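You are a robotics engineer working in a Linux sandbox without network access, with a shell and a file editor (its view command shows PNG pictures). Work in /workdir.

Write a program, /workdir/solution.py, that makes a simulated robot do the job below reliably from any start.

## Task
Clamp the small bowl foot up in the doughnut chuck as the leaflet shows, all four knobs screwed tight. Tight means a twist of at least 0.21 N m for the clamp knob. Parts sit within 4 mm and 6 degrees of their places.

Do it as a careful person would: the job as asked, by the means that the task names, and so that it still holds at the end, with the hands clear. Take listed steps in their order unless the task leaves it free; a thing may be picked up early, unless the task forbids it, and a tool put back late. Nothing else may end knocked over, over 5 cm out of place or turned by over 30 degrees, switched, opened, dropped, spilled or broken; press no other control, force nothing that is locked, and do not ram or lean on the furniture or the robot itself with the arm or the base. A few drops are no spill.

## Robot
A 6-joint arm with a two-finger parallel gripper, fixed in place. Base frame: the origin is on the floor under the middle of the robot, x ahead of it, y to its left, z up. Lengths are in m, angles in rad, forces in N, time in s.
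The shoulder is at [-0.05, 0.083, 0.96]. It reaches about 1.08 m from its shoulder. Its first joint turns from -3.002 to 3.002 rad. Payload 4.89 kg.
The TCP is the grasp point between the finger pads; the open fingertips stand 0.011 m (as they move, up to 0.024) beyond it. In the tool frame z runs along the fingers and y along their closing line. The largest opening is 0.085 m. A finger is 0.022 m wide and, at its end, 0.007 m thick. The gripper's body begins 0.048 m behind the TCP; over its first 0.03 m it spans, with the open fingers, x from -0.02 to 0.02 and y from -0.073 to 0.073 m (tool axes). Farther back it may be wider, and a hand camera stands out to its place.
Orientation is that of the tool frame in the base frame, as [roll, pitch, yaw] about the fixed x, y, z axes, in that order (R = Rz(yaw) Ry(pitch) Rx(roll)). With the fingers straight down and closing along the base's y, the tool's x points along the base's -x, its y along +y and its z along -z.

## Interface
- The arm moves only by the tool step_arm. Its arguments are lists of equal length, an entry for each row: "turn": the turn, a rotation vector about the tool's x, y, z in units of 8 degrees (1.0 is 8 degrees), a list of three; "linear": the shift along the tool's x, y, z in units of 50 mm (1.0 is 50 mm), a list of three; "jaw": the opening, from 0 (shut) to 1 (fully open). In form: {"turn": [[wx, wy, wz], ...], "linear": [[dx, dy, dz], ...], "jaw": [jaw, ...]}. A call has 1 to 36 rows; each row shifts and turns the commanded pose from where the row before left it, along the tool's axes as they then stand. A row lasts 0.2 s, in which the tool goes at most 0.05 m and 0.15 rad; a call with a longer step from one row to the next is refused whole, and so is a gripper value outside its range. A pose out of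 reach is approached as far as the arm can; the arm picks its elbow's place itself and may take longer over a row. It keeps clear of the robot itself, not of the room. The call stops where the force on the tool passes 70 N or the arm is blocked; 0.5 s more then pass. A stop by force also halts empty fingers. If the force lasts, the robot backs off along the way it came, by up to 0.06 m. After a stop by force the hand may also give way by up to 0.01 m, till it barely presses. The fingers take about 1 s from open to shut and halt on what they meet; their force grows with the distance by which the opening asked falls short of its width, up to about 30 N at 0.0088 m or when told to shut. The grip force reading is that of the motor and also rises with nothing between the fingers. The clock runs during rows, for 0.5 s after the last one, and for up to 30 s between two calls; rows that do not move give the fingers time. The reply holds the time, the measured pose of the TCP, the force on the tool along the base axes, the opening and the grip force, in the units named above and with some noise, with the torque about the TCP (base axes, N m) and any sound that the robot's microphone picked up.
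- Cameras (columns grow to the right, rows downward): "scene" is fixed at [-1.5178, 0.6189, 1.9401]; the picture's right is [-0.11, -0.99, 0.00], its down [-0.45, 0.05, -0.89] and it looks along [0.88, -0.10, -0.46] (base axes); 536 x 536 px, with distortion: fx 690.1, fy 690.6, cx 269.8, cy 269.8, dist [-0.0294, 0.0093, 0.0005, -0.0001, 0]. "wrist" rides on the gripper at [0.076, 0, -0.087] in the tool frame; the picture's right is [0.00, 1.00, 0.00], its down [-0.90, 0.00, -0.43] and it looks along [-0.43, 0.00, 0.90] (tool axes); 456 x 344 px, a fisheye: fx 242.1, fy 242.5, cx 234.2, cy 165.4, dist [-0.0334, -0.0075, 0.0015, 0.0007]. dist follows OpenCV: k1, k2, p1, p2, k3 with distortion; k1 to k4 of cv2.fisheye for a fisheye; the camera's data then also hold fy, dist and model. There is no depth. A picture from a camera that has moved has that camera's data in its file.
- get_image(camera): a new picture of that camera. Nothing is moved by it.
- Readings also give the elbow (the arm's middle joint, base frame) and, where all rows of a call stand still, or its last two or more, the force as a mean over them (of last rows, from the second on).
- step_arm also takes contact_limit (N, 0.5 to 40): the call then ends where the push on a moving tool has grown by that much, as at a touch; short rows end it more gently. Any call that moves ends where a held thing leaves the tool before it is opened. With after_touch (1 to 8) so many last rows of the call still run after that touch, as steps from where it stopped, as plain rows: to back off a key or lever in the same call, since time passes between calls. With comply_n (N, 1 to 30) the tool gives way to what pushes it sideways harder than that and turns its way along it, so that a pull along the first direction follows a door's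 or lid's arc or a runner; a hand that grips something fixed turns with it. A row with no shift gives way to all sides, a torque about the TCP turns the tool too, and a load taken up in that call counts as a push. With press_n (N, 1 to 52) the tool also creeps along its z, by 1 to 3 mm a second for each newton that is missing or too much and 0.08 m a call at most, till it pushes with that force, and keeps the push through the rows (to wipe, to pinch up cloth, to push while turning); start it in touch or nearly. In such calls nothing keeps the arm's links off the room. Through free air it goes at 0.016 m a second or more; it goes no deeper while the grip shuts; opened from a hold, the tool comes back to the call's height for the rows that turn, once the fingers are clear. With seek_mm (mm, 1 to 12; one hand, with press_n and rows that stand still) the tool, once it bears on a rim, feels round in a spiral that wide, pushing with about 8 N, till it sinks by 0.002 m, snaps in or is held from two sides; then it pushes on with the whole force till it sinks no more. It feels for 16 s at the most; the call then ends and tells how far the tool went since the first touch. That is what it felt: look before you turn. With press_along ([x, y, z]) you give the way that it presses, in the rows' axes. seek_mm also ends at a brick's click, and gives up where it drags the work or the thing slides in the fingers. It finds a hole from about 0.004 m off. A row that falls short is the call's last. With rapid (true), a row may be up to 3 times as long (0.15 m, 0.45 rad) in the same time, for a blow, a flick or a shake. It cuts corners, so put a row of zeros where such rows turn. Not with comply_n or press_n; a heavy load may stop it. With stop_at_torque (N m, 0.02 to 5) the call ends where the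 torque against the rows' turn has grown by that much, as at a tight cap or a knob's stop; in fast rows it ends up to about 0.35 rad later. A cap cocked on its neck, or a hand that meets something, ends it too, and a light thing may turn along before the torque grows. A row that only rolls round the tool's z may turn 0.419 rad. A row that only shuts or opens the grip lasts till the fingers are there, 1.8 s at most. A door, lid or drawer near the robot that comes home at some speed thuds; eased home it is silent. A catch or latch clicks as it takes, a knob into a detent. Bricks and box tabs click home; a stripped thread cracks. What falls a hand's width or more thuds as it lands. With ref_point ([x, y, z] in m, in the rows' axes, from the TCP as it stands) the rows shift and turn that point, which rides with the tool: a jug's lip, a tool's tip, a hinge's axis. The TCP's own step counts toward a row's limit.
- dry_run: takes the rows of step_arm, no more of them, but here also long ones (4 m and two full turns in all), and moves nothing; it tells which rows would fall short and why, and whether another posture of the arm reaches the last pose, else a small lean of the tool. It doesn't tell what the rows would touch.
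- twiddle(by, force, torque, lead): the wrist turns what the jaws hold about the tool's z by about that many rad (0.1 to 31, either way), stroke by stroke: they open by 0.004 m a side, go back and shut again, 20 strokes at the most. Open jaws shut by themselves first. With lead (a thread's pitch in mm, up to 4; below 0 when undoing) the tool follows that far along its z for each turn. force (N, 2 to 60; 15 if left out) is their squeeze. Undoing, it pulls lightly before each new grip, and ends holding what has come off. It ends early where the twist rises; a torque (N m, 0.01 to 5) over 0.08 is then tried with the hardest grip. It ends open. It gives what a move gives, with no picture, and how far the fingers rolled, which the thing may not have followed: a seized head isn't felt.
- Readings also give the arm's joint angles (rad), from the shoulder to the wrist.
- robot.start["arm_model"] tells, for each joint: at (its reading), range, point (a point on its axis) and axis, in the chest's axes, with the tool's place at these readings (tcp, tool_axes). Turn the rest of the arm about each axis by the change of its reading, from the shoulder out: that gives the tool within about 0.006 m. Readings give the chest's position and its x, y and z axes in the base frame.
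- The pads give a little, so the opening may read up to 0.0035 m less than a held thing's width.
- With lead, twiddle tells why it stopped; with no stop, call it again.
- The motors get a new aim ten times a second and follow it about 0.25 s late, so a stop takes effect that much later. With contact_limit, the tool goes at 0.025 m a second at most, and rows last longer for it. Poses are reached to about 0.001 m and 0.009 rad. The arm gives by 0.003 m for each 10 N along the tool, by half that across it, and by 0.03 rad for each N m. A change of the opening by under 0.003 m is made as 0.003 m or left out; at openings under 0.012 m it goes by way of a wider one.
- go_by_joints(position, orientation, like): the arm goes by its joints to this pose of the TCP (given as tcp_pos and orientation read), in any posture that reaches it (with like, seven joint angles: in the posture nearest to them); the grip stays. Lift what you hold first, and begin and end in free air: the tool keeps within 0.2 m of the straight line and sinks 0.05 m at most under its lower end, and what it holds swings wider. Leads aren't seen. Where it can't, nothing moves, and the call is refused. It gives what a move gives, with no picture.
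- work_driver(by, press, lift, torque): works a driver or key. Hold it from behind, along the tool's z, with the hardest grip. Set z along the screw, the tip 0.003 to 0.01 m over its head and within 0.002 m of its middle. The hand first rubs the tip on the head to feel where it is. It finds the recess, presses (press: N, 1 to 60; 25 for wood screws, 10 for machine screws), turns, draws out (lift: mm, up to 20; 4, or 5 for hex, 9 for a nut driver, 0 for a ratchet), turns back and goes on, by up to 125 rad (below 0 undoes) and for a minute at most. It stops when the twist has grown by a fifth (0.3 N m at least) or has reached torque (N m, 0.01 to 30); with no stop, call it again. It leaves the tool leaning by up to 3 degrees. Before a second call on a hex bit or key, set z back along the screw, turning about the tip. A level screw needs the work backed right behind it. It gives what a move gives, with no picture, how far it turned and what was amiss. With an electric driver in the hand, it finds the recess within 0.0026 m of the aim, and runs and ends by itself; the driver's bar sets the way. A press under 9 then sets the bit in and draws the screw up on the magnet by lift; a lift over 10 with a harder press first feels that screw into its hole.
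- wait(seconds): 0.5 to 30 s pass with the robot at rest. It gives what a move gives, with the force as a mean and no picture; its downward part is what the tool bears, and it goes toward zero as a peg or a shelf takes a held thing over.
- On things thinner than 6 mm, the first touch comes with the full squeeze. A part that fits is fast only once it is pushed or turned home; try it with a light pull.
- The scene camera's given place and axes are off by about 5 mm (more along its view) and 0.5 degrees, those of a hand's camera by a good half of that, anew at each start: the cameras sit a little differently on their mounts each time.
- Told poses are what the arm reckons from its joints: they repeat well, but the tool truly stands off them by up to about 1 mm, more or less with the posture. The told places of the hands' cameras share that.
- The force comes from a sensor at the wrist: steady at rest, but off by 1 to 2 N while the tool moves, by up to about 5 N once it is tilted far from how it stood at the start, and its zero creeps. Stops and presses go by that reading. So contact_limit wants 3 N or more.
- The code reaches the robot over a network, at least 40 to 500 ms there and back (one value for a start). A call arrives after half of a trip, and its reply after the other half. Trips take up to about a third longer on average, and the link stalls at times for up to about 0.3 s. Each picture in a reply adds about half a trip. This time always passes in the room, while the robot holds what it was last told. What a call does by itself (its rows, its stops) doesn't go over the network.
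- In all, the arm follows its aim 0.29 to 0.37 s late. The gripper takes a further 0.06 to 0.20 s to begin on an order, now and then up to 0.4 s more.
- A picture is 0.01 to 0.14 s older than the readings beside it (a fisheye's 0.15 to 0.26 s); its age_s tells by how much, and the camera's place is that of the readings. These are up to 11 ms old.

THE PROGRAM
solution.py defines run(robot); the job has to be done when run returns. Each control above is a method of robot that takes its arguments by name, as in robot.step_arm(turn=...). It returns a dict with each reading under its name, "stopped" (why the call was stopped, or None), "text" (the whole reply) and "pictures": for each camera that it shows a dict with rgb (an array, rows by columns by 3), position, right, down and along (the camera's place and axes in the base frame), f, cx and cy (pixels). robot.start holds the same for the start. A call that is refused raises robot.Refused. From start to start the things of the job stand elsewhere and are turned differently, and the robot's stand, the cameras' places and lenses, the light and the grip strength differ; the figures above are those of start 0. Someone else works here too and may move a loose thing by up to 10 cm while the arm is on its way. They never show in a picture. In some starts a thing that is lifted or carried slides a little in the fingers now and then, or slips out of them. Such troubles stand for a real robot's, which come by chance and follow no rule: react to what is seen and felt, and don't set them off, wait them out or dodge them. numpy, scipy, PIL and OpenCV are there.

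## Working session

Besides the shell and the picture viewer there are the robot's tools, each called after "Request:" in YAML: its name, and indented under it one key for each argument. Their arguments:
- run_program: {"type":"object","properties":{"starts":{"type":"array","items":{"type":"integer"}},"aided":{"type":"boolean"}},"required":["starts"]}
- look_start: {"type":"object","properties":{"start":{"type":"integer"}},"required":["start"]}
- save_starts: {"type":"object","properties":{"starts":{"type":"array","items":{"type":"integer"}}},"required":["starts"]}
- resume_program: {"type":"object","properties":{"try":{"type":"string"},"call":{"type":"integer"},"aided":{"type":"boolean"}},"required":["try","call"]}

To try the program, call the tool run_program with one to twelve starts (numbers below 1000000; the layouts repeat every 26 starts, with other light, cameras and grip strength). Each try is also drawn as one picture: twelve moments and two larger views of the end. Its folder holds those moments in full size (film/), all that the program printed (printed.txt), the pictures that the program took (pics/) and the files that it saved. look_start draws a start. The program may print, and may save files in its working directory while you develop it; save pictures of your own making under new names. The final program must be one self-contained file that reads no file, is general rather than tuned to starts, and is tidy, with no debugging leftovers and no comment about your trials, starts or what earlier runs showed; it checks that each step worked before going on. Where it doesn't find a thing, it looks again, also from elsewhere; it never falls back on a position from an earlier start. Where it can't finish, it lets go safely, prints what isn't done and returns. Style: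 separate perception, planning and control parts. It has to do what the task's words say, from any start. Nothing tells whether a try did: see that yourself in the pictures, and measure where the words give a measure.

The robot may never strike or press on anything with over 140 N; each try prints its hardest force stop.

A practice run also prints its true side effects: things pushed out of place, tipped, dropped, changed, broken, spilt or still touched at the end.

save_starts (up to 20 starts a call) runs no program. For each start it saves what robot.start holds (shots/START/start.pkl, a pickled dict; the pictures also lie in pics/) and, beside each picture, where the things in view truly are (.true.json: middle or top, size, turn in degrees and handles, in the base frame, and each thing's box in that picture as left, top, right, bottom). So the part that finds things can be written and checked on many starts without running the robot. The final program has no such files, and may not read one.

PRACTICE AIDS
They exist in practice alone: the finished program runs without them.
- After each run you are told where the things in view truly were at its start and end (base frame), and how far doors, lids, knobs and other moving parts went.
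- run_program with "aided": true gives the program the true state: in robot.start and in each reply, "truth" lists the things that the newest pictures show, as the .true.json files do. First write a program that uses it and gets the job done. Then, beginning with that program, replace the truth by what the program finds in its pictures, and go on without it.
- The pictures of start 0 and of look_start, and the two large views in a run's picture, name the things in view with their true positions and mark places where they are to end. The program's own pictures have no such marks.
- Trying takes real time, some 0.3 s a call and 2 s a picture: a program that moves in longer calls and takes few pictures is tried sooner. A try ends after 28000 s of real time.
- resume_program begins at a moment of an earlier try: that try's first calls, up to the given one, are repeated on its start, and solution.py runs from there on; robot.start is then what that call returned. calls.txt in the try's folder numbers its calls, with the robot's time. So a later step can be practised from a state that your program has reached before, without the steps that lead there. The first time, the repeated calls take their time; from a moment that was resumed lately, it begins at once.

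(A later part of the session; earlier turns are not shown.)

```bash
cd /workdir && cat src/40_arm.py src/50_job.py
```

```text
# --------------------------------------------------------------------- control

class Arm:
    """Moves the tool; keeps track of the pose last commanded and of whether the fingers hold something."""

    ROWS = 36

    def __init__(self, robot, kinematics):
        self.robot, self.kinematics = robot, kinematics
        self.mount, self.held_width = np.zeros(6), 0.0
        self._read(robot.start)
        self.aim, self.jaw = self.pose, min(self.gap / OPEN, 1.0)

    def _read(self, reply):
        self.pose = Pose(np.array(reply["tcp_pos"]), Rotation.from_euler("xyz", reply["orientation"]).as_matrix())
        self.gap, self.stopped = reply["finger_gap"], reply["stopped"] or ""

    def _call(self, control, **arguments):
        try:
            reply = control(**arguments)
        except self.robot.Refused as refusal:
            raise Trouble(f"a move was refused ({refusal})") from refusal
        self._read(reply)
        return reply

    def _rows(self, poses, **options):
        turns, shifts, last = [], [], self.aim
        for pose in poses:
            turns.append((turn_vector(last.R.T @ pose.R) / np.radians(8)).tolist())
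            shifts.append((last.to_tool(pose.p) / 0.05).tolist())
            last = pose
        self._call(self.robot.step_arm, turn=turns, linear=shifts, jaw=[self.jaw] * len(poses), **options)
        self.aim = self.pose if self.stopped else last
        if self.held_width and (self.gap < self.held_width / 3 or "left the tool" in self.stopped):
            self.held_width = 0.0
            raise Slipped("the part left the fingers")

    def _follow(self, poses):
        """Through these poses in free air, and at rest in the last."""
        poses = poses + [poses[-1]] * 2
        for first in range(0, len(poses), self.ROWS):
            self._rows(poses[first:first + self.ROWS])
            if self.stopped:
                raise Trouble(f"the arm was {self.stopped}")
        # In free air the tool stands within one motor step of what was commanded.
        shift, twist = self.pose.p - self.aim.p, turn_vector(self.pose.R @ self.aim.R.T)
        self.aim = Pose(self.pose.p - np.clip(shift, -0.0007, 0.0007),
                        turn(twist - np.clip(twist, -0.006, 0.006)) @ self.aim.R)

    def travel(self, *corners, step=0.028):
        for way in (corners, corners[-1:]):
            self._follow(self.kinematics.through([self.aim, *way], step) or [self.aim])
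            if self.pose.near(corners[-1], 0.003, 0.03):
                return
        raise Trouble("the arm fell short of its pose")

    def align(self, pose, point):
        """Goes to a near pose, and trims till this point of the tool frame stands plumb over its place."""
        self.travel(pose, step=0.01)
        for _ in range(3):
            miss = at_height(pose.to_base(point) - self.pose.to_base(point), 0.0)
            if np.linalg.norm(miss) < 0.0006:
                return
            self._follow([self.aim.shifted(0.7 * miss)])

    def feel(self, shift, limit=4.0):
        """Straight along `shift` till the tool touches something; True if it did."""
        start, count = self.aim, int(np.clip(np.ceil(np.linalg.norm(shift) / 0.004), 1, self.ROWS))
        self._rows([start.shifted(shift * (row + 1) / count) for row in range(count)], contact_limit=limit)
        if "row's line" in self.stopped:
            self.aim = start.shifted(unit(shift) * (unit(shift) @ (self.pose.p - start.p)))
        return bool(self.stopped)

    def creep(self, place, limit):
        """Straight to a place where there may be little room; a touch on the way is a trouble."""
        if np.linalg.norm(place - self.aim.p) > 0.0004 and self.feel(place - self.aim.p, limit):
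            raise Trouble("the hand touched something on its way")

    def reach_for(self, place):
        """Like `creep`, but the fingertips may brush what the part stands on at the very end."""
        way = place - self.aim.p
        if self.feel(way, 6):
            if np.linalg.norm(place - self.pose.p) > 0.003:
                raise Trouble("the hand touched something on its way")
            self._follow([self.aim.shifted(-0.001 * unit(way))])

    def seek(self):
        """Presses down lightly and feels round for the hole or peg that the held part should meet."""
        self._rows([self.aim] * 2, press_n=8, seek_mm=4, press_along=(-UP @ self.aim.R).tolist())
        self.aim = self.pose

    def open_to(self, gap):
        self.held_width, self.jaw = 0.0, min(gap / OPEN, 1.0)
        if abs(self.gap - gap) > 0.001:
            self._rows([self.aim] * 3)

    def shut_on(self, width):
        self.jaw = 0.0
        self._rows([self.aim] * 3)
        if not -0.005 < self.gap - width < 0.003:
            raise Trouble(f"the fingers shut to {self.gap * 1000:.0f} mm instead of {width * 1000:.0f} mm")
        self.held_width = self.gap

    def screw(self, angle, torque, lead):
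        """Turns what is between the fingers; returns the angle rolled and whether the torque was reached."""
        reply = self._call(self.robot.twiddle, by=angle, force=15, torque=torque, lead=lead * 1000)
        self.aim, self.held_width, self.jaw = self.pose, 0.0, min(self.gap / OPEN, 1.0)
        if "shut on nothing" in reply["text"]:
            raise Slipped("the knob left the fingers")
        return abs(reply.get("fingers rolled", 0.0)), "rose to the torque" in reply["text"]

    def look(self):
        picture = self.robot.get_image(camera="wrist")["pictures"]["wrist"]
        return View(picture, self.mount, self.pose, self.gap)


# --------------------------------------------------------------------- the job

class Job:
    """Takes the leaflet's steps in their order, checks each, and mends what goes wrong."""

    TORQUE = 0.32

    def __init__(self, robot):
        self.start, self.kinematics = robot.start, Kinematics(robot.start)
        self.arm = Arm(robot, self.kinematics)
        self.scene = self.planner = self.camera = None
        self.load, self.last_seen = None, None

    def do(self):
        self.survey()
        self.persist(self.clear_chuck_side)
        for kind in PARTS:
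            self.persist(lambda: self.seat_all(kind))
        self.persist(self.check_knobs)
        self.stand_clear()

    def persist(self, step, tries=10):
        for left in reversed(range(tries)):
            try:
                return step()
            except Trouble as trouble:
                if not left or isinstance(trouble, Hopeless):
                    raise
                print(f"Trying again: {trouble}.")
                self.free_hand()

    # Looking

    def look(self):
        view = self.arm.look()
        view.screens = self.scene.screens()
        return view

    def sight_chuck(self):
        """Rough place of the chuck, from the first pictures or from turning the hand where it stands."""
        arm, home = self.arm, self.arm.pose
        views = [View(self.start["pictures"]["scene"]), View(self.start["pictures"]["wrist"], arm.mount, home, arm.gap)]
        for swerve in (0, 0.9, -0.9, None):
            tinted = [(view, bench_tint(view)) for view in views]
            middle, score = max([spot_chuck(*pair) for pair in tinted if pair[1] is not None] + [(None, 0.0)],
                                key=lambda found: found[1])
            if score > 0.3:
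                return middle
            if swerve is not None:
                arm.travel(Pose.hand(home.p, bearing(home.p) + swerve, 0.3))
                views = [arm.look()]
        raise Trouble("the chuck is nowhere in sight")

    def survey(self):
        """Measures chuck and bench from several sides, and notes all that stands on the bench."""
        arm, middle = self.arm, self.sight_chuck()
        arm.open_to(OPEN)
        arm.travel(Pose.hand(at_height(middle - 0.12 * heading(bearing(middle)), 1.1), bearing(middle)))
        first = arm.look()
        green = bench_tint(first)
        if green is None:
            raise Trouble("no bench in view")
        middle = spot_chuck(first, green)[0]
        yaw = bench_facing(first, green, middle)
        around, views = standing(at_height(middle, 0.0), yaw), []
        for place, swerve in (((0, -0.2, 1.0), 0), ((0.01, -0.02, 0.96), -1.2), ((0.03, 0, 0.94), 0),
                              ((0.01, 0.02, 0.96), 1.2), ((0, 0.2, 1.0), 0), ((0, 0.45, 1.0), 0)):
            arm.travel(self.kinematics.within_reach(Pose.hand(around.to_base(place), yaw + swerve)))
            views.append(arm.look())
        chuck = measure_chuck(views[:5], middle, green)
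        self.scene = Scene(PartFinder(green), measure_bench([first, *views[::2], views[-1]], green, chuck.p, yaw), chuck)
        self.planner, self.camera = Planner(self.kinematics, self.scene), views[-1]
        for view in views:
            view.screens = self.scene.screens()
        self.scene.update(views)
        self.scene.note_clutter(views)

    def look_from(self, pose):
        self.go(pose)
        self.arm.open_to(OPEN)
        return self.look()

    def search(self, kind):
        """Looks from new places, first round where a part was last seen, till none of this kind is missing."""
        scene, followed = self.scene, []
        points = scene.resting_places(kind)
        near = scene.chuck.p if self.last_seen is None else self.last_seen
        unseen = 0.1 + np.exp(-np.sum((points - near)[:, :2] ** 2, 1) / 0.15 ** 2)
        for count in range(24):
            if kind not in scene.missing():
                break
            view = self.look_from(self.planner.best_view(kind, self.camera, points, unseen))
            unseen *= 0.9 * 0.05 ** view.shows(points)
            scene.update([view])
            fresh = [lead for lead in leads(kind, view, scene)
                     if sum(lead.passes(point) < 0.02 for point in followed) <= count // 8]
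            for lead in sorted(fresh[:4], key=lambda lead: apart(lead.point, near))[:2]:
                if kind in scene.missing():
                    followed.append(lead.point)
                    scene.examine(lead, [view] + [self.look_from(pose) for pose in self.planner.views_round(lead)])
            if count == 5:
                scene.fallen = None
        scene.fallen = None

    # Moving parts

    def go(self, pose):
        load = None
        if self.load:
            sunk = self.load.surface() - slack(self.load.kind) * UP @ pose.R
            load = np.concatenate([self.load.surface(), sunk])
        self.arm.travel(*self.planner.space().route(self.arm.aim, pose, self.arm.gap, load)[1:])

    def take(self, pick):
        """Looks at the part once more, grips it and lifts it clear."""
        arm, kind = self.arm, pick.thing.kind
        self.last_seen = pick.thing.middle
        self.go(pick.hover)
        arm.open_to(pick.gap)
        self.scene.update([self.look()], pick.thing.middle)
        pick = self.planner.adjusted(pick)
        if pick is None:
            raise Trouble(f"the {kind.name} is not where it was, or something has come in its way")
        arm.travel(pick.hover, step=0.01)
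        self.scene.loose.remove(pick.thing)
        try:
            arm.reach_for(pick.grip.p)
            arm.shut_on(HOLDS[kind].width)
            self.load = in_fingers(Thing(kind, pick.frame), arm.pose, arm.gap)
            for pose in pick.exits[:-1]:
                arm.creep(pose.p, 15)
        except Trouble:
            self.back_out(pick)
            raise
        arm.travel(pick.exits[-1], step=0.02)
        self.check_load()

    def back_out(self, pick):
        """After a pick that failed: leaves the part where it was, and goes back the way the hand came."""
        arm = self.arm
        if not self.load or arm.held_width:
            self.planner.failed.append(pick.grip)
        if arm.held_width:
            arm.feel(pick.grip.p - arm.aim.p, 15)
        self.scene.fallen = pick.thing.kind if self.load or arm.gap > 0.004 else None
        self.load = None
        arm.open_to(pick.gap)
        arm.travel(pick.hover, step=0.012)

    def check_load(self):
        """Measures anew how the part lies in the fingers."""
        match = self.scene.finder.fit_held(self.look(), self.load, slack(self.load.kind))
        if match.good:
            self.load = in_fingers(match.thing, self.arm.pose, self.arm.gap)

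    def height_over(self, goal):
        return (self.arm.pose @ self.load.frame).p[2] - goal.p[2]

    def hover_over(self, goal, rise):
        self.arm.align((goal @ self.load.frame.inverse()).shifted(UP * rise), self.load.frame.p)

    def lower(self, goal, enough):
        """Lowers the part by feel; True if it came to rest no more than `enough` over the goal."""
        for limit in (4, 6):
            touched = self.arm.feel(-UP * (self.height_over(goal) + 0.005), limit)
            if self.height_over(goal) < enough:
                return touched or self.arm.feel(-UP * 0.008)
        return False

    def bring(self, goals):
        """Carries the part to over the best of these frames, and returns that frame."""
        kind, held = self.load.kind, self.load.frame
        goal = self.planner.best_goal(self.planner.space(), kind, held, goals)
        if goal is None:
            raise Trouble(f"the hand has no room to put the {kind.name} down")
        self.go((goal @ held.inverse()).shifted(UP * self.planner.entry(kind, goal)))
        return goal

    def let_go(self, goal):
        arm, kind, hold = self.arm, self.load.kind, HOLDS[self.load.kind]
        rise = self.planner.entry(kind, goal) - self.height_over(goal)
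        if goal.p[2] > CHUCK_Z - 0.005:
            arm.creep(arm.aim.p + hold.ease * UP, 15)
        self.load, self.last_seen = None, goal.p
        arm.open_to(hold.width + hold.spare)
        arm.creep(arm.aim.p + rise * UP, 10)

    def set_down(self, goals):
        """Puts the part on the bench; unless it came down upright and where expected, it has to be looked for."""
        kind, goal = self.load.kind, self.bring(goals)
        self.arm.feel(-UP * (self.height_over(goal) + 0.04))
        thing, as_expected = Thing(kind, goal), abs(self.height_over(goal)) < 0.004
        self.let_go(goal)
        if as_expected and thing.stands_on_bench:
            self.scene.loose.append(thing)
        else:
            self.scene.fallen = kind

    def free_hand(self):
        """After a trouble: whatever is still in the fingers goes back on the bench."""
        if self.load and self.arm.held_width:
            kind, place = self.load.kind, self.arm.pose.to_base(self.load.middle)
            for spot in self.planner.free_spots(self.planner.space(), kind, place):
                try:
                    return self.set_down([standing(spot, spin) for spin in SPINS])
                except Trouble as trouble:
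                    print(f"While putting the {kind.name} down: {trouble}.")
                    if not self.arm.held_width:
                        break
            else:
                raise Hopeless(f"no place to put the {kind.name} down")
        if self.load:
            self.scene.fallen = self.load.kind
            self.last_seen, self.load = self.arm.pose.to_base(self.load.middle), None

    # The leaflet's steps

    def clear_chuck_side(self):
        """Small parts that the growing stack would shut in are moved out beforehand."""
        for _ in range(8):
            for kind in self.scene.missing():
                self.search(kind)
            pick = self.planner.early_shift()
            if pick is None:
                return
            self.take(pick)
            self.set_down(pick.goals)

    def seat_all(self, kind):
        shifts = 0
        while True:
            self.search(kind)
            if not self.scene.free_seats(kind):
                return
            if not self.scene.loose_of(kind):
                raise Hopeless(f"a {kind.name} is nowhere to be seen")
            pick = self.planner.next_pick(kind)
            shifts += not pick.seats_it
            if shifts > 8:
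                raise Hopeless(f"the {kind.name} can't be brought to where it can be taken")
            self.take(pick)
            if pick.seats_it:
                self.seat(self.bring(pick.goals))
            else:
                self.set_down(pick.goals)

    def seat(self, goal):
        """Fits the held part onto its seat, which it hangs over, and checks the result."""
        kind = self.load.kind
        entry = self.planner.entry(kind, goal)
        for attempt in range(4):
            self.check_load()
            self.hover_over(goal, entry)
            if self.insert(goal):
                break
            self.arm.creep(self.arm.aim.p + UP * (entry - self.height_over(goal)), 15)
        else:
            raise Trouble(f"the {kind.name} does not go onto its seat")
        if kind is KNOB:
            self.load, self.last_seen = None, goal.p
            self.tighten(goal.p, THREAD)
        else:
            self.let_go(goal)
        self.confirm(Thing(kind, goal))

    def insert(self, goal):
        """Lowers the part onto its seat, feeling round if it lands on a pin or stud; True if it went on."""
        arm, kind = self.arm, self.load.kind
        for second in (False, True):
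            if kind is KNOB:
                self.lower(goal, THREAD + 0.004)
                if arm.feel(UP * 0.005, 5):
                    return True
            elif self.lower(goal, HOLDS[kind].drop + 0.006 + slack(kind) * (kind is SLEEVE)):
                return True
            if second or kind not in (BLOCK, SLEEVE, KNOB):
                return False
            arm.seek()

    def tighten(self, seat, rise):
        """Screws down the knob between the fingers, which stands so far over its seat."""
        arm, tool_z = self.arm, seat[2] + HOLDS[KNOB].tips + finger_reach(HOLDS[KNOB].width)
        for angle in (3, 20, 20, 20, 20, 20):
            rolled, tight = arm.screw(angle, self.TORQUE, LEAD)
            rise = max(rise - rolled * LEAD / (2 * np.pi), 0.0)
            if tight:
                break
            arm.align(Pose.hand(at_height(seat, tool_z + rise), arm.pose.yaw), np.zeros(3))
        arm.creep(arm.aim.p + 0.03 * UP, 10)
        if not tight:
            raise Trouble("the knob does not get tight")

    def press_collar(self, seat):
        """Presses on the collar on both sides of the bowl's foot; True if its top lies at the right height."""
        arm, gap = self.arm, 0.056
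        flush = Pose.hand(seat + UP * (COLLAR.height + finger_reach(gap)), arm.pose.yaw)
        arm.open_to(gap)
        arm.travel(flush.shifted(0.03 * UP))
        arm.feel(-0.036 * UP)
        if arm.pose.p[2] > flush.p[2] + 0.003:
            arm.seek()
        miss = arm.pose.p[2] - flush.p[2]
        arm.creep(arm.aim.p + 0.035 * UP, 15)
        return abs(miss) < 0.004

    def confirm(self, thing):
        """Checks that a part that was let go sits on its seat; block and sleeves were felt to go onto pin and studs."""
        if thing.kind is COLLAR:
            sits = self.press_collar(thing.frame.p)
        elif thing.kind in (BLOCK, SLEEVE):
            sits = True
        else:
            match = self.scene.finder.fit_free([self.look()], thing)
            sits = match.good and self.scene.is_on_seat(match.thing)
        if not sits:
            self.scene.fallen = thing.kind
            raise Trouble(f"the {thing.kind.name} does not sit on its seat")
        self.scene.seated.append(thing)

    def check_knobs(self):
        """Once all are on, each knob is tried again, crosswise."""
        scene, hold = self.scene, HOLDS[KNOB]
        self.seat_all(KNOB)
        for seat in scene.chuck.to_base(SEATS[KNOB])[[0, 2, 1, 3]]:
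            knob = min(scene.seated, key=lambda thing: np.linalg.norm(thing.frame.p - seat))
            grip = Pose.hand(at_height(seat, knob.frame.p[2] + hold.tips + finger_reach(hold.width)), scene.bench.yaw)
            self.go(grip.shifted(0.03 * UP))
            self.arm.open_to(hold.width + hold.spare)
            scene.seated.remove(knob)
            self.last_seen = seat
            self.arm.creep(grip.p, 6)
            self.tighten(seat, knob.frame.p[2] - seat[2])
            self.confirm(Thing(KNOB, standing(seat)))

    def stand_clear(self):
        bench = self.scene.bench
        self.go(Pose.hand(bench.frame.to_base([-0.12, 0.1, 0.32]), bench.yaw))

    def give_up(self):
        """Puts down what is held, where it is if nowhere else, and takes the hand away."""
        try:
            self.free_hand()
        except Trouble:
            self.arm.feel(-UP * (self.arm.pose.p[2] - BENCH_Z))
            self.load = None
            self.arm.open_to(self.arm.gap + OPENING)
        if self.scene:
            self.stand_clear()

    def left_to_do(self):
        kinds = [kind for kind in PARTS if self.scene is None or self.scene.free_seats(kind)]
        return ", ".join(kind.name for kind in kinds) or "the last check of the knobs"


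def run(robot):
    job = Job(robot)
    try:
        job.do()
        print("Done: the bowl is clamped and all four knobs are tight.")
    except Trouble as trouble:
        print(f"Stopped: {trouble}. Not done: {job.left_to_do()}.")
        with suppress(Trouble):
            job.give_up()
```

```bash
cd /workdir && cat src/16_fit.py src/17_parts.py src/18_fallen.py src/20_scene.py
```

```text
def solve(misses, count):
    """Parameters, in units of their spread, that make the misses (pixels) smallest."""
    def costs(values):
        return np.concatenate([misses(values), 0.4 * values])
    return least_squares(costs, np.zeros(count), loss="soft_l1", f_scale=0.3, max_nfev=20, ftol=1e-4).x


def chuck_edges(view, frame, bench, span, studs):
    rim = circle(CHUCK_RADIUS, 0.0, 90)
    rim = find_edges(view, frame, rim[:, wall_in_view(view, frame, rim, CHUCK_THICKNESS) < 0.2], span)
    found = [rim.only((likeness(rim.inside - bench, WOOD, 0.1) > 0.4)
                      & (np.linalg.norm((rim.outside - bench)[:, :2], axis=1) < 0.1))]
    for foot in STUDS if studs else ():
        sides = rod_sides(view, frame, foot, STUD_RADIUS, np.arange(0.008, 0.08, 0.003))
        rod = find_edges(view, frame, sides, span, HUE)
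        found.append(rod.only((likeness(rod.outside - bench, WOOD, 0.1) > 0.4)
                              & (likeness(rod.inside - bench, WOOD, 0.1, darkest=-9) < 0.3)))
    return found


def quarter_yaw(score):
    """Angle, within a quarter turn, at which four points on the studs' circle score best."""
    yaws = np.radians(np.arange(-45, 45, 0.5))
    points = np.linalg.norm(STUDS[0]) * heading(yaws[:, None] + np.arange(4) * np.pi / 2)
    return yaws[ndimage.gaussian_filter1d(score(points).sum(1), 4, mode="wrap").argmax()]


def measure_chuck(views, middle, bench):
    """Frame of the empty chuck. The camera mount that the views share is set right along with it."""
    mount, first = views[0].mount, standing(at_height(middle, CHUCK_Z))
    spread = np.array([0.003] * 3 + [0.006] * 3 + [0.02, 0.02, 0.0005, 0.05])

    def placed(values):
        steps = values * spread
        mount[:] = steps[:6]
        return first.nudged(np.r_[steps[6:9], 0, 0, steps[9]])

    def refit(frame, spans, studs):
        for span in spans:
            found = [edges for view in views for edges in chuck_edges(view, frame, bench, span, studs)]
            frame = placed(solve(lambda values: all_misses(found, placed(values)), len(spread)))
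        return frame, np.abs(all_misses(found, frame))

    def not_wood(feet):
        points = middle + feet[:, :, None] + np.linspace(0.004, 0.02, 5)[:, None] * UP
        return sum(np.sum(seen * (1 - likeness(tint(colours) - bench, WOOD, 0.1, darkest=-9)), -1)
                   for colours, seen in (view.sample(points) for view in views))

    middle = refit(first, (10, 4), studs=False)[0].p
    first = standing(at_height(middle, CHUCK_Z), quarter_yaw(not_wood))
    frame, misses = refit(first, (4, 2), studs=True)
    if len(misses) < 400 or np.median(misses) > 0.35:
        raise Trouble("what was taken for the chuck does not match its outline")
    return frame


def twists(axes, shifts, turns=(0, 0, 0)):
    """The ways in which a fit may move a frame: spreads of shifts along, and turns about, these axes."""
    ways = np.kron(np.eye(2), axes.T) * np.r_[shifts, turns][:, None]
    return ways[ways.any(1)]


@dataclass
class Match:
    """A part fitted to pictures: `hits` edge points lie on its outline, a `share` of those in sight."""
    thing: Thing
    hits: int
    share: float

    @property
    def good(self):
        return self.hits >= 18 and self.share >= 0.5


class PartFinder:
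    """Finds parts in views; colours are judged against the bench's tint."""

    def __init__(self, bench):
        self.bench = bench

    def looks_like(self, kind, tints):
        shade = tints - self.bench
        if kind is KNOB:
            # Red keeps its hue but not its depth in shade and gloss.
            return np.clip(np.minimum(shade[..., 0] + shade[..., 1] - 0.35, shade[..., 0] - 0.3) / 0.3, 0, 1)
        return likeness(shade, kind.material, 0.1, darkest=-0.9)

    def edges(self, view, kind, frame, span):
        """Edges that a view shows of a part that stands about at `frame`."""
        def coloured(line):
            edges = find_edges(view, frame, line, span)
            step = np.linalg.norm((edges.inside - edges.outside) * [1, 1, 0.5], axis=1)
            return edges.only((self.looks_like(kind, edges.inside) > 0.25) & (step > 0.06))

        def shaded(line, reach=3):
            edges = find_edges(view, frame, line, min(span, reach), BRIGHTNESS)
            return edges.only(edges.inside[:, 2] > edges.outside[:, 2] + 0.1)

        def wall(rim):
            depth = 2 * end - kind.height
            height = wall_in_view(view, frame, rim, depth)
            foot = rim - np.array([depth, 0, 0])[:, None, None] * UP
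            return [coloured(rim[:, height < 0.5]), shaded(rim[:, height > 5]), coloured(foot[:, height > span + 4])]

        eye = frame.to_tool(view.place)
        end = kind.height if eye[2] > 0 else 0.0
        if kind in FLAT:
            found = wall(circle(kind.radius, end, 90)) + wall(circle(kind.bore, end, 72, hole=True))
            if kind is RING and span <= 3:
                found += [shaded(circle(RING_HOLE, end, 20, True, stud)) for stud in STUDS]
            return found
        if kind is SLEEVE and abs(frame.R[2, 2]) < 0.7:
            return [shaded(bright_band(view, frame, kind), span)]
        if kind is SLEEVE:
            return [shaded(circle(kind.bore, end, 24, hole=True), 5), shaded(circle(kind.radius, end, 40), 4)]
        outline = silhouette(view, frame, kind.profile, 42 if kind is KNOB else 90)
        found = [coloured(outline[:, (outline[0, :, 2] > 0.002) | (kind is not BLOCK)])]
        if kind is KNOB and abs(unit(eye - UP * end)[2]) > 0.4:
            found.append(shaded(circle(kind.bore if end else KNOB_MOUTH, end, 24, hole=True), 5))
            found += [] if end else [shaded(circle(kind.profile[0][0], 0.0, 16))]
        return found

    def fit(self, views, thing, ways, spans=(6, 3, 2)):
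        """Moves a part in the given ways till its outline lies on the edges seen."""
        kind, first, frame = thing.kind, thing.frame, thing.frame
        for span in spans:
            found = [edges for view in views for edges in self.edges(view, kind, frame, span)]
            frame = first.nudged(solve(lambda mix: all_misses(found, first.nudged(mix @ ways)), len(ways)) @ ways)
        # The knob's outline has lobes that its model lacks.
        hits = sum(int(np.sum(np.abs(edges.misses(frame)) < np.where(
            (kind is KNOB) & (np.linalg.norm(edges.points[:, :2], axis=1) > 0.012), 1.3, 0.7))) for edges in found)
        return Match(Thing(kind, frame), hits, hits / max(sum(edges.sought for edges in found), 1))

    def fit_level(self, views, thing):
        """Fit of a part that rests on a level surface."""
        match = self.fit(views, thing, twists(np.eye(3), (0.01, 0.01, 0)))
        if thing.kind is RING:
            turned = Thing(RING, self.ring_holes(views, match.thing.frame))
            match = self.fit(views, turned, twists(np.eye(3), (0.003, 0.003, 0), (0, 0, 0.03)), (3, 2))
        return match

    def fit_held(self, view, load, slack):
        """Fit of a part that was held at `load` (in the tool frame) and may have slid down by `slack`.

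        The simplest slide or swing that explains the picture is taken.
        """
        kind, frame, axes = load.kind, view.tool @ load.frame, view.tool.R
        sink = np.concatenate([twists(np.eye(3), (0, 0, 0.005)), twists(axes, (0, 0.001, 0))])
        shift, swing = (twists(axes, (0.004, 0.002, 0.004), turns) for turns in ((0, 0, 0), (0.03, 0.05, 0.04)))
        models = {SLEEVE: [sink], KNOB: [sink], RING: [swing]}.get(kind, [sink, shift, swing])
        matches = [self.fit([view], Thing(kind, frame.shifted(-UP * sag)), ways)
                   for ways in models for sag in np.arange(0, slack + 0.001, 0.006)]
        most = max(match.hits for match in matches)
        return next(match for match in matches if match.hits >= 0.85 * most)

    def fit_free(self, views, thing):
        """Fit of a part that may sit a little off, high or askew."""
        tilts = (0.05, 0.05, 0) if thing.kind.bore > 0.01 else (0, 0, 0)
        return self.fit(views, thing, twists(np.eye(3), (0.005, 0.005, 0.004), tilts))

    def ring_holes(self, views, frame):
        """The clamp ring's frame, turned so that one of its four small holes lies on the x axis."""
        def unlike_the_rest(holes):
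            score = np.zeros(holes.shape[:2])
            for view in views:
                colours, seen = view.sample(frame.to_base(holes + RING.height * UP))
                if seen.any():
                    tints = tint(colours)
                    score += seen * np.minimum(np.linalg.norm(tints - np.median(tints[seen], 0), axis=-1), 0.5)
            return score
        return frame @ standing(np.zeros(3), quarter_yaw(unlike_the_rest))

    def is_gone(self, view, thing):
        """Whether a view shows nothing but even, bare bench where a part was."""
        points = np.concatenate([thing.surface(), thing.frame.to_base([[0, 0, thing.kind.height]] * 4)])
        colours, seen = view.sample(points)
        if seen.mean() < 0.5 or np.linalg.norm(view.place - thing.middle) > 0.45:
            return False
        shade = tint(colours[seen]) - self.bench
        if thing.kind is SLEEVE:
            return seen.all() and np.ptp(shade[:, 2]) < 0.3 and np.linalg.norm(shade[:, :2].mean(0)) < 0.05
        return np.mean(np.linalg.norm(shade[:, :2], axis=1) < 0.1) > 0.6

    def _template(self, view, kind, grid, floor):
        """For each cell: how much it looks like the middle of an upright part, and how much of that is in sight."""
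        height = {BLOCK: 0.016, BOWL: 0.018}.get(kind, kind.height)
        colours, seen = view.sample(grid.points(floor + height))
        tints, radius = tint(colours), kind.radius

        def mean(values, inner, outer):
            return grid.ring_mean(values * seen, inner, outer) / (grid.ring_mean(seen, inner, outer) + 0.02)

        if kind is SLEEVE:
            rim, hole, around = (mean(tints[..., 2], *ring) for ring in ((0.0055, 0.0085), (0, 0.003), (0.0115, 0.015)))
            steel = mean(likeness(tints - self.bench, STEEL, 0.12, darkest=-9), 0.0055, 0.0085)
            score = np.clip(np.minimum((rim - hole) * 1.2, (rim - around) * 3), 0, 1) * steel
            return score, np.clip(grid.ring_mean(seen, 0, 0.015) * 10 - 9, 0, 1)
        like = self.looks_like(kind, tints)
        score = mean(like, kind.bore * 1.05, radius * 0.93) - mean(like, radius + 0.005, radius + 0.012)
        if kind.bore > 0.01:
            score -= mean(like, 0, kind.bore - 0.004)
        return score, np.clip(grid.ring_mean(seen, 0, radius) * 2.5 - 1, 0, 1)

    def upright(self, views, kind, middle, reach, yaw, allowed, floor=BENCH_Z):
        """Matches for the parts of one kind that stand upright within `reach` (length, width) of a point."""
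        grid = Grid(middle, *reach, min(max(kind.radius / 12, 0.00125), 0.003), yaw)
        points = grid.points(floor)
        total, weights = np.zeros(grid.shape), np.zeros(grid.shape)
        for view in views:
            score, weight = self._template(view, kind, grid, floor)
            weight = weight * (0.3 / np.linalg.norm(points - view.place, axis=-1)) ** 6
            total, weights = total + weight * score, weights + weight
        score = total / (weights + 0.01) * allowed(points)
        peaks = (score == ndimage.maximum_filter(score, int(2 * kind.radius / grid.cell))) & (score > 0.3)
        matches = [self.fit_level(nearest_views(views, point), Thing(kind, standing(point))) for point in points[peaks]]
        return [match for match in matches if match.good]


def nearest_views(views, point):
    """The views that show a point about as large as the best of them does."""
    distances = np.array([np.linalg.norm(view.place - point) * (1 if view.sample(point[None] + UP * 0.03)[1][0] else 1.5)
                          for view in views])
    return [view for view, distance in zip(views, distances) if distance <= 1.3 * distances.min()]


def signs_of(kind, view, scene):
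    """For each pixel, from 1 down to -1: how much it speaks for a part of this kind that the scene does not know of."""
    shade = tint(cv2.GaussianBlur(view.rgb, (0, 0), 0.8)) - scene.finder.bench
    due = np.where(scene.open_top(view.on_level(BENCH_Z))[..., None], 0.0, PAPER[:2])
    for thing in sorted(scene.things(), key=lambda thing: thing.middle[2]):
        material = kind.material if thing.kind.material is None else thing.kind.material
        due[ndimage.binary_dilation(view.cover(thing), iterations=3 if material is kind.material else 1)] = material[:2]
    contrast = np.sum((due - kind.material[:2]) ** 2, -1)
    nearer = np.sum((shade[..., :2] - due) ** 2 - (shade[..., :2] - kind.material[:2]) ** 2, -1)
    signs = np.clip(2 * nearer / (contrast + 0.001), -1, 1) * (contrast > 0.001)
    alike = scene.finder.looks_like(kind, shade + scene.finder.bench)
    return (np.minimum(signs, 5 * alike - 1) * view.usable).astype(np.float32)


@dataclass
class Lead:
    """A patch in a view that may be an unknown part of this kind; `point` is a guess on its line of sight."""
    kind: Kind
    view: View
    point: np.ndarray

    def passes(self, points):
        return np.linalg.norm(np.cross(points - self.point, unit(self.point - self.view.place)), axis=-1)


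def leads(kind, view, scene):
    """The leads in a view, the largest first."""
    points = view.on_level(BENCH_Z + 0.01)
    on_chuck = ~in_sight(points, view.place, view.screens)
    stack_top = max(middle[2] for middle, _ in view.screens)
    points[on_chuck] = view.on_level(max(CHUCK_Z + 0.04, stack_top + 0.005))[on_chuck]
    area = (np.linalg.norm(points - view.place, axis=-1) / view.focal[0]) ** 2
    mask = (signs_of(kind, view, scene) > 0.3) & (scene.bench.room_at(points) > -0.005) & (area < 0.0025 ** 2)
    labels, count = ndimage.label(ndimage.binary_opening(mask, np.ones((3, 3))))
    sizes = ndimage.sum_labels(area, labels, np.arange(1, count + 1))
    least = 0.15 * kind.radius * max(kind.radius, kind.height)
    return [Lead(kind, view, points[labels == 1 + index].mean(0)) for index in np.argsort(-sizes) if sizes[index] > least]


class Traces:
    """The space round a lead, valued by how much several views speak for an unknown part in it."""

    CELL = 0.003

    def __init__(self, lead, views, scene):
        self.lead, self.kind, self.views, self.scene = lead, lead.kind, views, scene
        self.random, radius = np.random.default_rng(0), lead.kind.radius
        rise = np.arange(0, 0.15 + radius, self.CELL)[:, None]
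        self.cells = Grid(lead.point, radius + 0.08, radius + 0.08, self.CELL).points(BENCH_Z)[:, :, None] + rise * UP
        seen = [view.sample(self.cells)[1] for view in views]
        signs = [look_up(signs_of(self.kind, view, scene), view.project(self.cells)) for view in views]
        self.values = np.sum(np.multiply(signs, seen), 0) / np.maximum(np.sum(seen, 0), 3)
        # A leaflet leans back, and its drawings are no parts.
        self.values[scene.bench.room_at(self.cells - 0.4 * rise * scene.bench.frame.R[:, 0]) < -0.003] = -1
        self.shape = 0.92 * self.random.permutation(along(self.kind, 0 * UP, UP).surface(faces=False))[:80]

    def fill(self, middles, axes):
        """Mean value on the surface of parts in these poses."""
        points = middles[..., None, :] + self.shape @ np.swapaxes(frames_along(axes), -1, -2)
        index = np.moveaxis(points - self.cells[0, 0, 0], -1, 0) / self.CELL
        return ndimage.map_coordinates(self.values, index, order=1, cval=-1).mean(-1)

    def likely_poses(self):
        """Distinct poses that fill well, the best first: a random search from many directions of the axis."""
        kind, random, size = self.kind, self.random, (80, 150)
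        smooth = ndimage.gaussian_filter(self.values, 1) - 2 * (self.lead.passes(self.cells) > kind.radius + 0.015)
        seeds = self.cells[smooth >= smooth.max() - 0.2]
        axes = np.repeat(unit(random.normal(size=(size[0], 1, 3))), size[1], axis=1)
        axes[:8] = UP
        middles = random.choice(seeds, size) - np.einsum("...ij,...j", frames_along(axes), random.choice(self.shape, size))
        for spread in np.geomspace(1, 0.12, 8):
            best = np.arange(size[0]), self.fill(middles, axes).argmax(1)
            noise = random.normal(size=(2, *size, 3)) * spread * (np.arange(size[1]) > 0)[:, None]
            middles = middles[best][:, None] + noise[0] * (0.003 + 0.1 * kind.radius)
            axes = unit(axes[best][:, None] + noise[1] * (0.2 if kind in SYMMETRIC else 0.05))
        things = []
        for group in np.argsort(-self.fill(middles[:, 0], axes[:, 0])):
            middle, axis = middles[group, 0], axes[group, 0]
            axis = -axis if kind in SYMMETRIC and axis[2] < 0 else axis
            if all(angle_between(axis, known.frame.R[:, 2]) > 0.4 or np.linalg.norm(middle - known.middle) > 0.015
                   for known in things):
                things.append(along(kind, middle, axis))
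        return things[:4 if kind in SYMMETRIC else 30]

    def best_fit(self, things, ways):
        """The best of the fits from these poses, and its worth; one that does not fill is worth nothing."""
        spans = (14, 10, 7, 4, 2) if self.kind in FLAT else (7, 4, 2, 2)
        matches = [self.scene.finder.fit(self.views, thing, ways, spans) for thing in things]
        fills = [self.fill(match.thing.middle, match.thing.frame.R[:, 2]) for match in matches]
        worths = [match.hits * (fill + 0.5) * (fill > 0 and fill + match.share > 0.65) for match, fill in zip(matches, fills)]
        return matches[np.argmax(worths)], max(worths)

    def part(self):
        """The match for the part, in whatever pose it lies; None if the lead was a false one."""
        things, free = self.likely_poses(), twists(np.eye(3), (0.01,) * 3, (0.2,) * 3)
        rough = self.best_fit(things, free)[0].thing
        match, worth = self.best_fit([rough], free)
        if things[0].surface()[:, 2].min() < BENCH_Z + 0.01:
            resting = self.best_fit(things[0].resting() + rough.resting(), twists(np.eye(3), (0.01, 0.01, 0), (0, 0, 0.2)))
            if resting[1] > (0.85 if self.kind.radius > 0.02 else 0.65) * worth:
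                match, worth = resting
        return match if worth else None


class Scene:
    """What is known of the bench: the chuck, the parts seated on it, the loose parts, and other clutter.

    `fallen` is the kind of a part that has left the fingers and is not found yet.
    """

    def __init__(self, finder, bench, chuck):
        self.finder, self.bench, self.chuck = finder, bench, chuck
        self.seated, self.loose, self.clutter = [], [], []
        self.fallen = None

    def things(self):
        disc = Thing(DISC, self.chuck.shifted(-CHUCK_THICKNESS * UP))
        studs = [Thing(STUD, standing(foot)) for foot in self.chuck.to_base(STUDS)]
        clutter = [Thing(Kind("clutter", None, ((radius, 0), (radius, height))), standing(foot))
                   for foot, radius, height in self.clutter]
        return [disc] + studs + self.seated + self.loose + clutter

    def screens(self):
        discs = [(self.chuck.p, CHUCK_RADIUS), (self.chuck.p - CHUCK_THICKNESS * UP, CHUCK_RADIUS)]
        return discs + [(thing.frame.to_base(height * UP), radius) for thing in self.seated
                        for radius, height in thing.kind.profile if radius > 0.02]

    def free_seats(self, kind):
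        seats = self.chuck.to_base(SEATS[kind])
        return [seat for seat in seats
                if all(apart(seat, thing.frame.p) > 0.02 for thing in self.seated if thing.kind is kind)]

    def loose_of(self, kind):
        return [thing for thing in self.loose if thing.kind is kind]

    def missing(self):
        return [kind for kind in PARTS if len(self.loose_of(kind)) < len(self.free_seats(kind))]

    def open_top(self, points):
        return self.bench.room_at(points) > 0

    def resting_places(self, kind):
        """Points spread over where the top of a part can be: on the bench round the job's things, and on the chuck."""
        points = Grid(self.bench.frame.to_base([0.03, 0.15, 0]), 0.25, 0.6, 0.02, self.bench.yaw).points(BENCH_Z)
        out = np.linalg.norm((points - self.chuck.p)[..., :2], axis=-1)
        return np.concatenate([points[self.open_top(points) & (out > 0.07)] + UP * min(kind.height, 0.02),
                               points[out < CHUCK_RADIUS] + UP * (CHUCK_Z + STUD_HEIGHT - BENCH_Z)])

    def update(self, views, near=None):
        """Forgets the loose parts that these views show to be gone, and notes those that stand upright on the bench."""
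        middle, reach = (self.bench.frame.to_base([0.03, 0.18, 0]), (0.25, 0.6)) if near is None else (near, (0.2, 0.2))
        self.loose = [thing for thing in self.loose if not any(self.finder.is_gone(view, thing) for view in views)]
        for kind in PARTS:
            # A fallen part can pass for an upright one, unless it is as slender as a sleeve.
            if self.free_seats(kind) and (kind is SLEEVE or kind is not self.fallen):
                for match in self.finder.upright(views, kind, middle, reach, self.bench.yaw, self.open_top):
                    self.note(match.thing)

    def examine(self, lead, views):
        """Notes what views from several sides show a lead to be."""
        def vacant(points):
            others = [thing.middle for thing in self.seated + self.loose if thing.kind is SLEEVE]
            return np.all([np.linalg.norm((points - other)[..., :2], axis=-1) > 0.016 for other in others], 0)

        self.update(views, lead.point)
        if lead.kind not in self.missing():
            return
        matches = [Traces(lead, views, self).part()]
        if lead.kind is SLEEVE:
            seated = [self.finder.fit_level(views, Thing(SLEEVE, standing(seat))) for seat in self.free_seats(SLEEVE)]
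            matches += [match for match in seated if match.good]
            for floor in np.arange(BENCH_Z + 0.007, CHUCK_Z + 0.075, 0.007):
                matches += self.finder.upright(views, SLEEVE, lead.point, (0.06, 0.06), 0.0, vacant, floor)
        matches = [match for match in matches if match and match.hits >= 30]
        if matches:
            thing = max(matches, key=lambda match: match.hits).thing
            self.note(Thing(RING, self.finder.ring_holes(views, thing.frame)) if thing.kind is RING else thing)
            self.fallen = None

    def is_on_seat(self, thing):
        """Whether a part sits on a free seat; a knob may yet have to be screwed down."""
        return thing.tilt < 0.08 and any(
            apart(seat, thing.frame.p) < 0.0035 and -0.003 < thing.frame.p[2] - seat[2] < 0.003 + THREAD * (thing.kind is KNOB)
            for seat in self.free_seats(thing.kind))

    def note(self, thing):
        self.clutter = [piece for piece in self.clutter if apart(piece[0], thing.middle) > thing.kind.radius]
        same = [known for known in self.loose_of(thing.kind)
                if np.linalg.norm(known.middle - thing.middle) < 1.5 * thing.kind.radius]
        if not same:
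            (self.seated if self.is_on_seat(thing) else self.loose).append(thing)
        elif same[0].stands_on_bench:
            same[0].frame = thing.frame

    def note_clutter(self, views):
        """Whatever else stands on the bench, as (middle, radius, height) of a cylinder round it."""
        grid = Grid(self.chuck.p, 0.35, 1.0, 0.003, self.bench.yaw)
        points = grid.points(BENCH_Z)
        covered = np.any([view.sample(points)[1] for view in views], 0) & (self.bench.room_at(points) > 0.012)
        covered &= ~np.any([bare_bench(view, self.finder.bench, grid) for view in views], 0)
        covered &= self.bench.frame.to_tool(points)[..., 0] < min([foot for foot, _, _ in self.bench.cards] + [1.0]) - 0.012
        known = [(self.chuck.p, CHUCK_RADIUS + 0.02)] + [(thing.middle, thing.kind.radius) for thing in self.loose]
        for middle, radius in known:
            covered &= np.linalg.norm((points - middle)[..., :2], axis=-1) > radius + 0.018
        labels, count = ndimage.label(ndimage.binary_opening(covered))
        self.clutter = []
        for label in range(1, count + 1):
            middle, radius = cv2.minEnclosingCircle(points[labels == label][:, :2].astype(np.float32))
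            if 0.006 < radius < 0.08:
                self.clutter.append((at_height(middle, BENCH_Z), radius + 0.004, min(5 * radius, 0.16)))
```

```bash
cd /workdir && cat dev/sub.py dev/hook.py dev/drop.py dev/build.py; cat dev/plan.py; cat dev/p2.py; ls runs | tail -20
```

```text
def sub(p,*pairs):
    s=open(p).read()
    for a,b in zip(pairs[::2],pairs[1::2]):
        if isinstance(a,tuple):
            i=s.index(a[0]); j=s.index(a[1],i) if a[1] else len(s); s=s[:i]+b+s[j:]
        else:
            assert s.count(a)==1,(p,a,s.count(a)); s=s.replace(a,b)
    open(p,'w').write(s)


import pickle, sys, time
np.set_printoptions(precision=4, suppress=True, linewidth=250)
_run, _LOG, _SHOTS, _S = run, [], [], {}
_WORD = {BLOCK: 'block', PAD: 'pad', BOWL: 'bowl', COLLAR: 'collar', SLEEVE: 'stop sleeve', RING: 'clamp ring', KNOB: 'clamp knob'}
def _log(*a): _LOG.append('%3d %6.1f ' % (_S['n'], _S['t']) + ' '.join(str(x) for x in a))
def _pk(t): return (PARTS.index(t.kind), t.frame.p, t.frame.R)
class _R:
    def __init__(s, r): s.r, s.start, s.Refused = r, r.start, r.Refused
    def __getattr__(s, name):
        def f(**k):
            rep = getattr(s.r, name)(**k); _S['n'] += 1; _S['t'] = rep.get('time_s', _S['t']); _S['rep'] = rep
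            if name != 'get_image':
                o = {a: b for a, b in k.items() if a not in ('turn', 'linear', 'jaw', 'press_along')}
                _log('  ', name[:4], len(k.get('jaw', [])), o or '', np.array(rep['tcp_pos']), 'gap %.4f' % rep['finger_gap'], 'F', np.round(rep['ft_force'], 1), (rep['stopped'] or '')[8:75],
                     ('M %s ' % rep['moment'] + ' '.join(rep['text'].split('elbow')[-1][28:260].split())) if name == 'twiddle' or 'seek_mm' in k else '', rep.get('sound', ''), rep.get('sounds', ''))
            return rep
        return f
def _truth(kind, p):
    T = [t for t in _S.get('truth') or [] if _WORD[kind] in t['name']]
    if not T: return ''
    t = min(T, key=lambda t: np.linalg.norm(p - t['centre']))
    return 'fit-true %s tilt %s yaw %s' % (np.round((p - t['centre']) * 1000, 1), t['tilt'], t['yaw'])
def _wrap(cls, name, after=None, before=None):
    f = getattr(cls, name)
    def g(s, *a, **k):
        if before: before(s, *a)
        r = f(s, *a, **k)
        if after: after(s, r, *a)
        return r
    setattr(cls, name, g)
def _shot(s, v):
    rep = _S['rep']; _S['truth'] = rep.get('truth'); pic = dict(rep['pictures']['wrist']); pic['rgb'] = cv2.imencode('.png', pic['rgb'])[1]
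    fr = sys._getframe(2); tag = [f.f_code.co_name for f in (fr, fr.f_back, fr.f_back.f_back) if f.f_code.co_name not in ('look', 'look_from')][0]
    j = _S['job']
    _SHOTS.append(dict(n=_S['n'], tag=tag, pic=pic, p=s.pose.p, R=s.pose.R, gap=s.gap, truth=rep.get('truth'), load=j.load and _pk(j.load),
                       seated=j.scene and [_pk(t) for t in j.scene.seated], loose=j.scene and [_pk(t) for t in j.scene.loose]))
    _log('LOOK', len(_SHOTS) - 1, tag)
_wrap(Arm, 'look', _shot)
def _m(m): return 'hits %d share %.2f tilt %.1f yaw %.1f %s' % (m.hits, m.share, np.degrees(m.thing.tilt), np.degrees(bearing(m.thing.frame.R[:, 0])), _truth(m.thing.kind, m.thing.middle))
_wrap(PartFinder, 'fit_held', lambda s, m, v, load, sl: _log('HELD', load.kind.name, 'moved', np.round((v.tool.to_tool(m.thing.middle) - load.middle) * 1000, 1), _m(m)))
_wrap(PartFinder, 'fit_free', lambda s, m, v, t: _log('SEATED', t.kind.name, 'off', np.round((m.thing.middle - t.middle) * 1000, 1), _m(m)))
_wrap(Job, 'take', before=lambda s, p: _log('TAKE', p.thing.kind.name, np.round(s.scene.bench.frame.to_tool(p.thing.middle), 3), 'tilt %.0f lean %.0f yaw %.0f seats %s cost %.4f' % (np.degrees(p.thing.tilt), np.degrees(p.lean), np.degrees(wrap(p.grip.yaw - s.scene.bench.yaw)), p.seats_it, p.cost)))
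_wrap(Planner, 'adjusted', lambda s, r, p: _log('ADJ', r and np.round((r.grip.p - p.grip.p) * 1000, 1), _truth(p.thing.kind, p.thing.middle)))
_wrap(Job, 'lower', lambda s, r, g, e: _log('LOWER', r, '%.1f mm' % (1000 * s.height_over(g))))
_wrap(Job, 'survey', lambda s, r: _log('SURVEY', s.scene.chuck.p, s.arm.mount, 'missing', [k.name for k in s.scene.missing()]))
_wrap(Scene, 'examine', before=lambda s, l, v: _log('LEAD', l.kind.name, np.round(s.bench.frame.to_tool(l.point), 3), len(v)))
_wrap(Traces, 'part', lambda s, m: _log('TRACES', m and _m(m), m and np.round(s.scene.bench.frame.to_tool(m.thing.middle), 3), m and 'fill %.2f' % s.fill(m.thing.middle, m.thing.frame.R[:, 2])))
_wrap(Job, 'press_collar', lambda s, r, seat: _log('PRESS', r, '%.1f' % (1000 * (s.arm.pose.p[2] - 0.035 - seat[2] - 0.008 - finger_reach(0.056)))))
_print = print
def print(*a):
    _log('PRINT', *a); _print('[%d]' % _S['n'], *a)
def run(robot):
    _S.update(n=0, t=0); init = Job.__init__
    def init2(s, r): init(s, r); _S['job'] = s
    Job.__init__ = init2; t0 = time.process_time()
    try: _run(_R(robot))
    finally:
        j = _S['job']; sc = j.scene
        _print('calls', _S['n'], 'pics', len(_SHOTS), 'cpu %.0f' % (time.process_time() - t0))
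        open('log.txt', 'w').write('\n'.join(_LOG) + '\n')
        pickle.dump(dict(shots=_SHOTS, mount=j.arm.mount, model={k: robot.start[k] for k in ('arm_model', 'chest position')},
                         scene=sc and dict(green=sc.finder.bench, chuck=(sc.chuck.p, sc.chuck.R), bench=(sc.bench.frame.p, sc.bench.frame.R, sc.bench.low, sc.bench.high, sc.bench.cards), clutter=sc.clutter)), open('shots.pkl', 'wb'))
_travel0 = Arm.travel
def _travel(s, *c, **k):
    try: return _travel0(s, *c, **k)
    except Trouble as t:
        if 'fell short' in str(t):
            _log('SHORT', s.pose.p - c[-1].p, turn_vector(c[-1].R.T @ s.pose.R), 'want', c[-1].p, c[-1].R.ravel(), ' '.join(_S['rep']['text'].split()))
            if _S.get('halt'): raise Hopeless('halt')
        raise
Arm.travel = _travel

_INJ = dict(at=None, arm=False, done={})
_PLAN = dict(p=1.0, kinds=PARTS, lo=0.0, hi=1.0, times=1, until=None)
def _inject_rows(s, poses, **o):
    if _INJ['at'] is not None and s.held_width and not o:
        last = s.aim
        for k, p in enumerate(poses):
            _INJ['at'] -= np.linalg.norm(p.p - last.p); last = p
            if _INJ['at'] < 0:
                poses = poses[:k + 4]; turns, shifts, last = [], [], s.aim
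                for pose in poses:
                    turns.append((turn_vector(last.R.T @ pose.R) / np.radians(8)).tolist()); shifts.append((last.to_tool(pose.p) / 0.05).tolist()); last = pose
                jaws = [0.0] * k + [min((s.held_width + 0.015) / 0.085, 1)] * (len(poses) - k)
                s._read(s.robot.step_arm(turn=turns, linear=shifts, jaw=jaws)); s.aim = s.pose
                s.jaw = jaws[-1]; s.held_width = 0; _INJ['at'] = None; _rows0(s, [s.aim] * 4)
                j = _S['job']; _log('INJECTED', j.load.kind.name, np.round(j.scene.bench.frame.to_tool(s.pose.to_base(j.load.middle)), 3)); raise Slipped('injected slip of ' + j.load.kind.name)
    return _rows0(s, poses, **o)
_rows0 = Arm._rows; Arm._rows = _inject_rows
def _arm_drop(s, goals):
    k = s.load.kind
    if 'rng' not in _INJ: _INJ['rng'] = np.random.default_rng(int(s.start['pictures']['scene']['rgb'].sum()))
    if k in _PLAN['kinds'] and goals[0].p[2] > 0.79 and _INJ['done'].get(k, 0) < _PLAN['times'] * len(SEATS[k]) and _INJ['rng'].random() < _PLAN['p']:
        _INJ['done'][k] = _INJ['done'].get(k, 0) + 1; _INJ['arm'] = True
def _routed(s, way, *a):
    if _INJ['arm']:
        _INJ['arm'] = False
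        _INJ['at'] = _INJ['rng'].uniform(_PLAN['lo'], _PLAN['hi']) * np.linalg.norm(np.diff([p.p for p in way], axis=0), axis=1).sum()
_wrap(Job, 'bring', before=_arm_drop); _wrap(Space, 'route', _routed)
def _until(s, kind):
    if kind is _PLAN['until']: raise Hopeless('END OF TEST')
_wrap(Job, 'seat_all', before=_until)
import glob,sys
def source(extra=()):
    return ''.join(open(f).read() for f in sorted(glob.glob('/workdir/src/*.py'))+list(extra))
if __name__=='__main__':
    open('/workdir/solution.py','w').write(source(sys.argv[1:]))
_S['halt']=1; _PLAN.update(kinds=(), until=BLOCK)
exec(open('/workdir/dev/common.py').read())
d=loadrun(sys.argv[1]); S=d['sc'](int(sys.argv[2])); K=Kinematics(d['model']); kind=[k for k in PARTS if sys.argv[3] in k.name][-1]
B=S.bench; print(B.low,B.high,B.cards,[(np.round(B.frame.to_tool(c[0])[:2],3),round(c[1],3),round(c[2],3)) for c in S.clutter if B.frame.to_tool(c[0])[1]<.6])
P=Planner(K,S)
for t in S.loose_of(kind):
    print(np.round(B.frame.to_tool(t.middle),3),'dist',np.linalg.norm(t.middle-K.shoulder)); sp=P.space(t); print(' ways',len(P.ways_out(sp,t)), 'own room %.4f'%sp.distance(t.surface()).min())
    w=HOLDS[kind].width; tg=np.array(cylinders_of(t,0))
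    for lean in LEANS:
        G=list(grips(t,lean)); r=[sp.room(g,w+OPENING,target=tg) for g,f in G]; i=int(np.argmax(r))
        r2=[sp.least_room([g.shifted(-b*g.R[:,2]) for b in (0,.015,.035,.07)],w+OPENING,-9,target=tg) for g,f in G]; P.least=-.002
        pk=[P.pick_with(sp,t,g,f,P.ways_out(sp,t)) for g,f in G if sp.room(g,w+OPENING,target=tg)>-.002]
        print('  lean %.0f best %.4f with backing %.4f yaw %.0f picks %d'%(np.degrees(lean),r[i],max(r2),np.degrees(wrap(G[i][0].yaw-B.yaw)),sum(p is not None for p in pk)))
027_start120
027_start123
027_start124
027_start125
027_start128
027_start96
028_start131
028_start133
028_start136
028_start140
028_start144
028_start151
029_start132
029_start134
029_start137
029_start141
029_start149
029_start152
030_start141
031_start141
```

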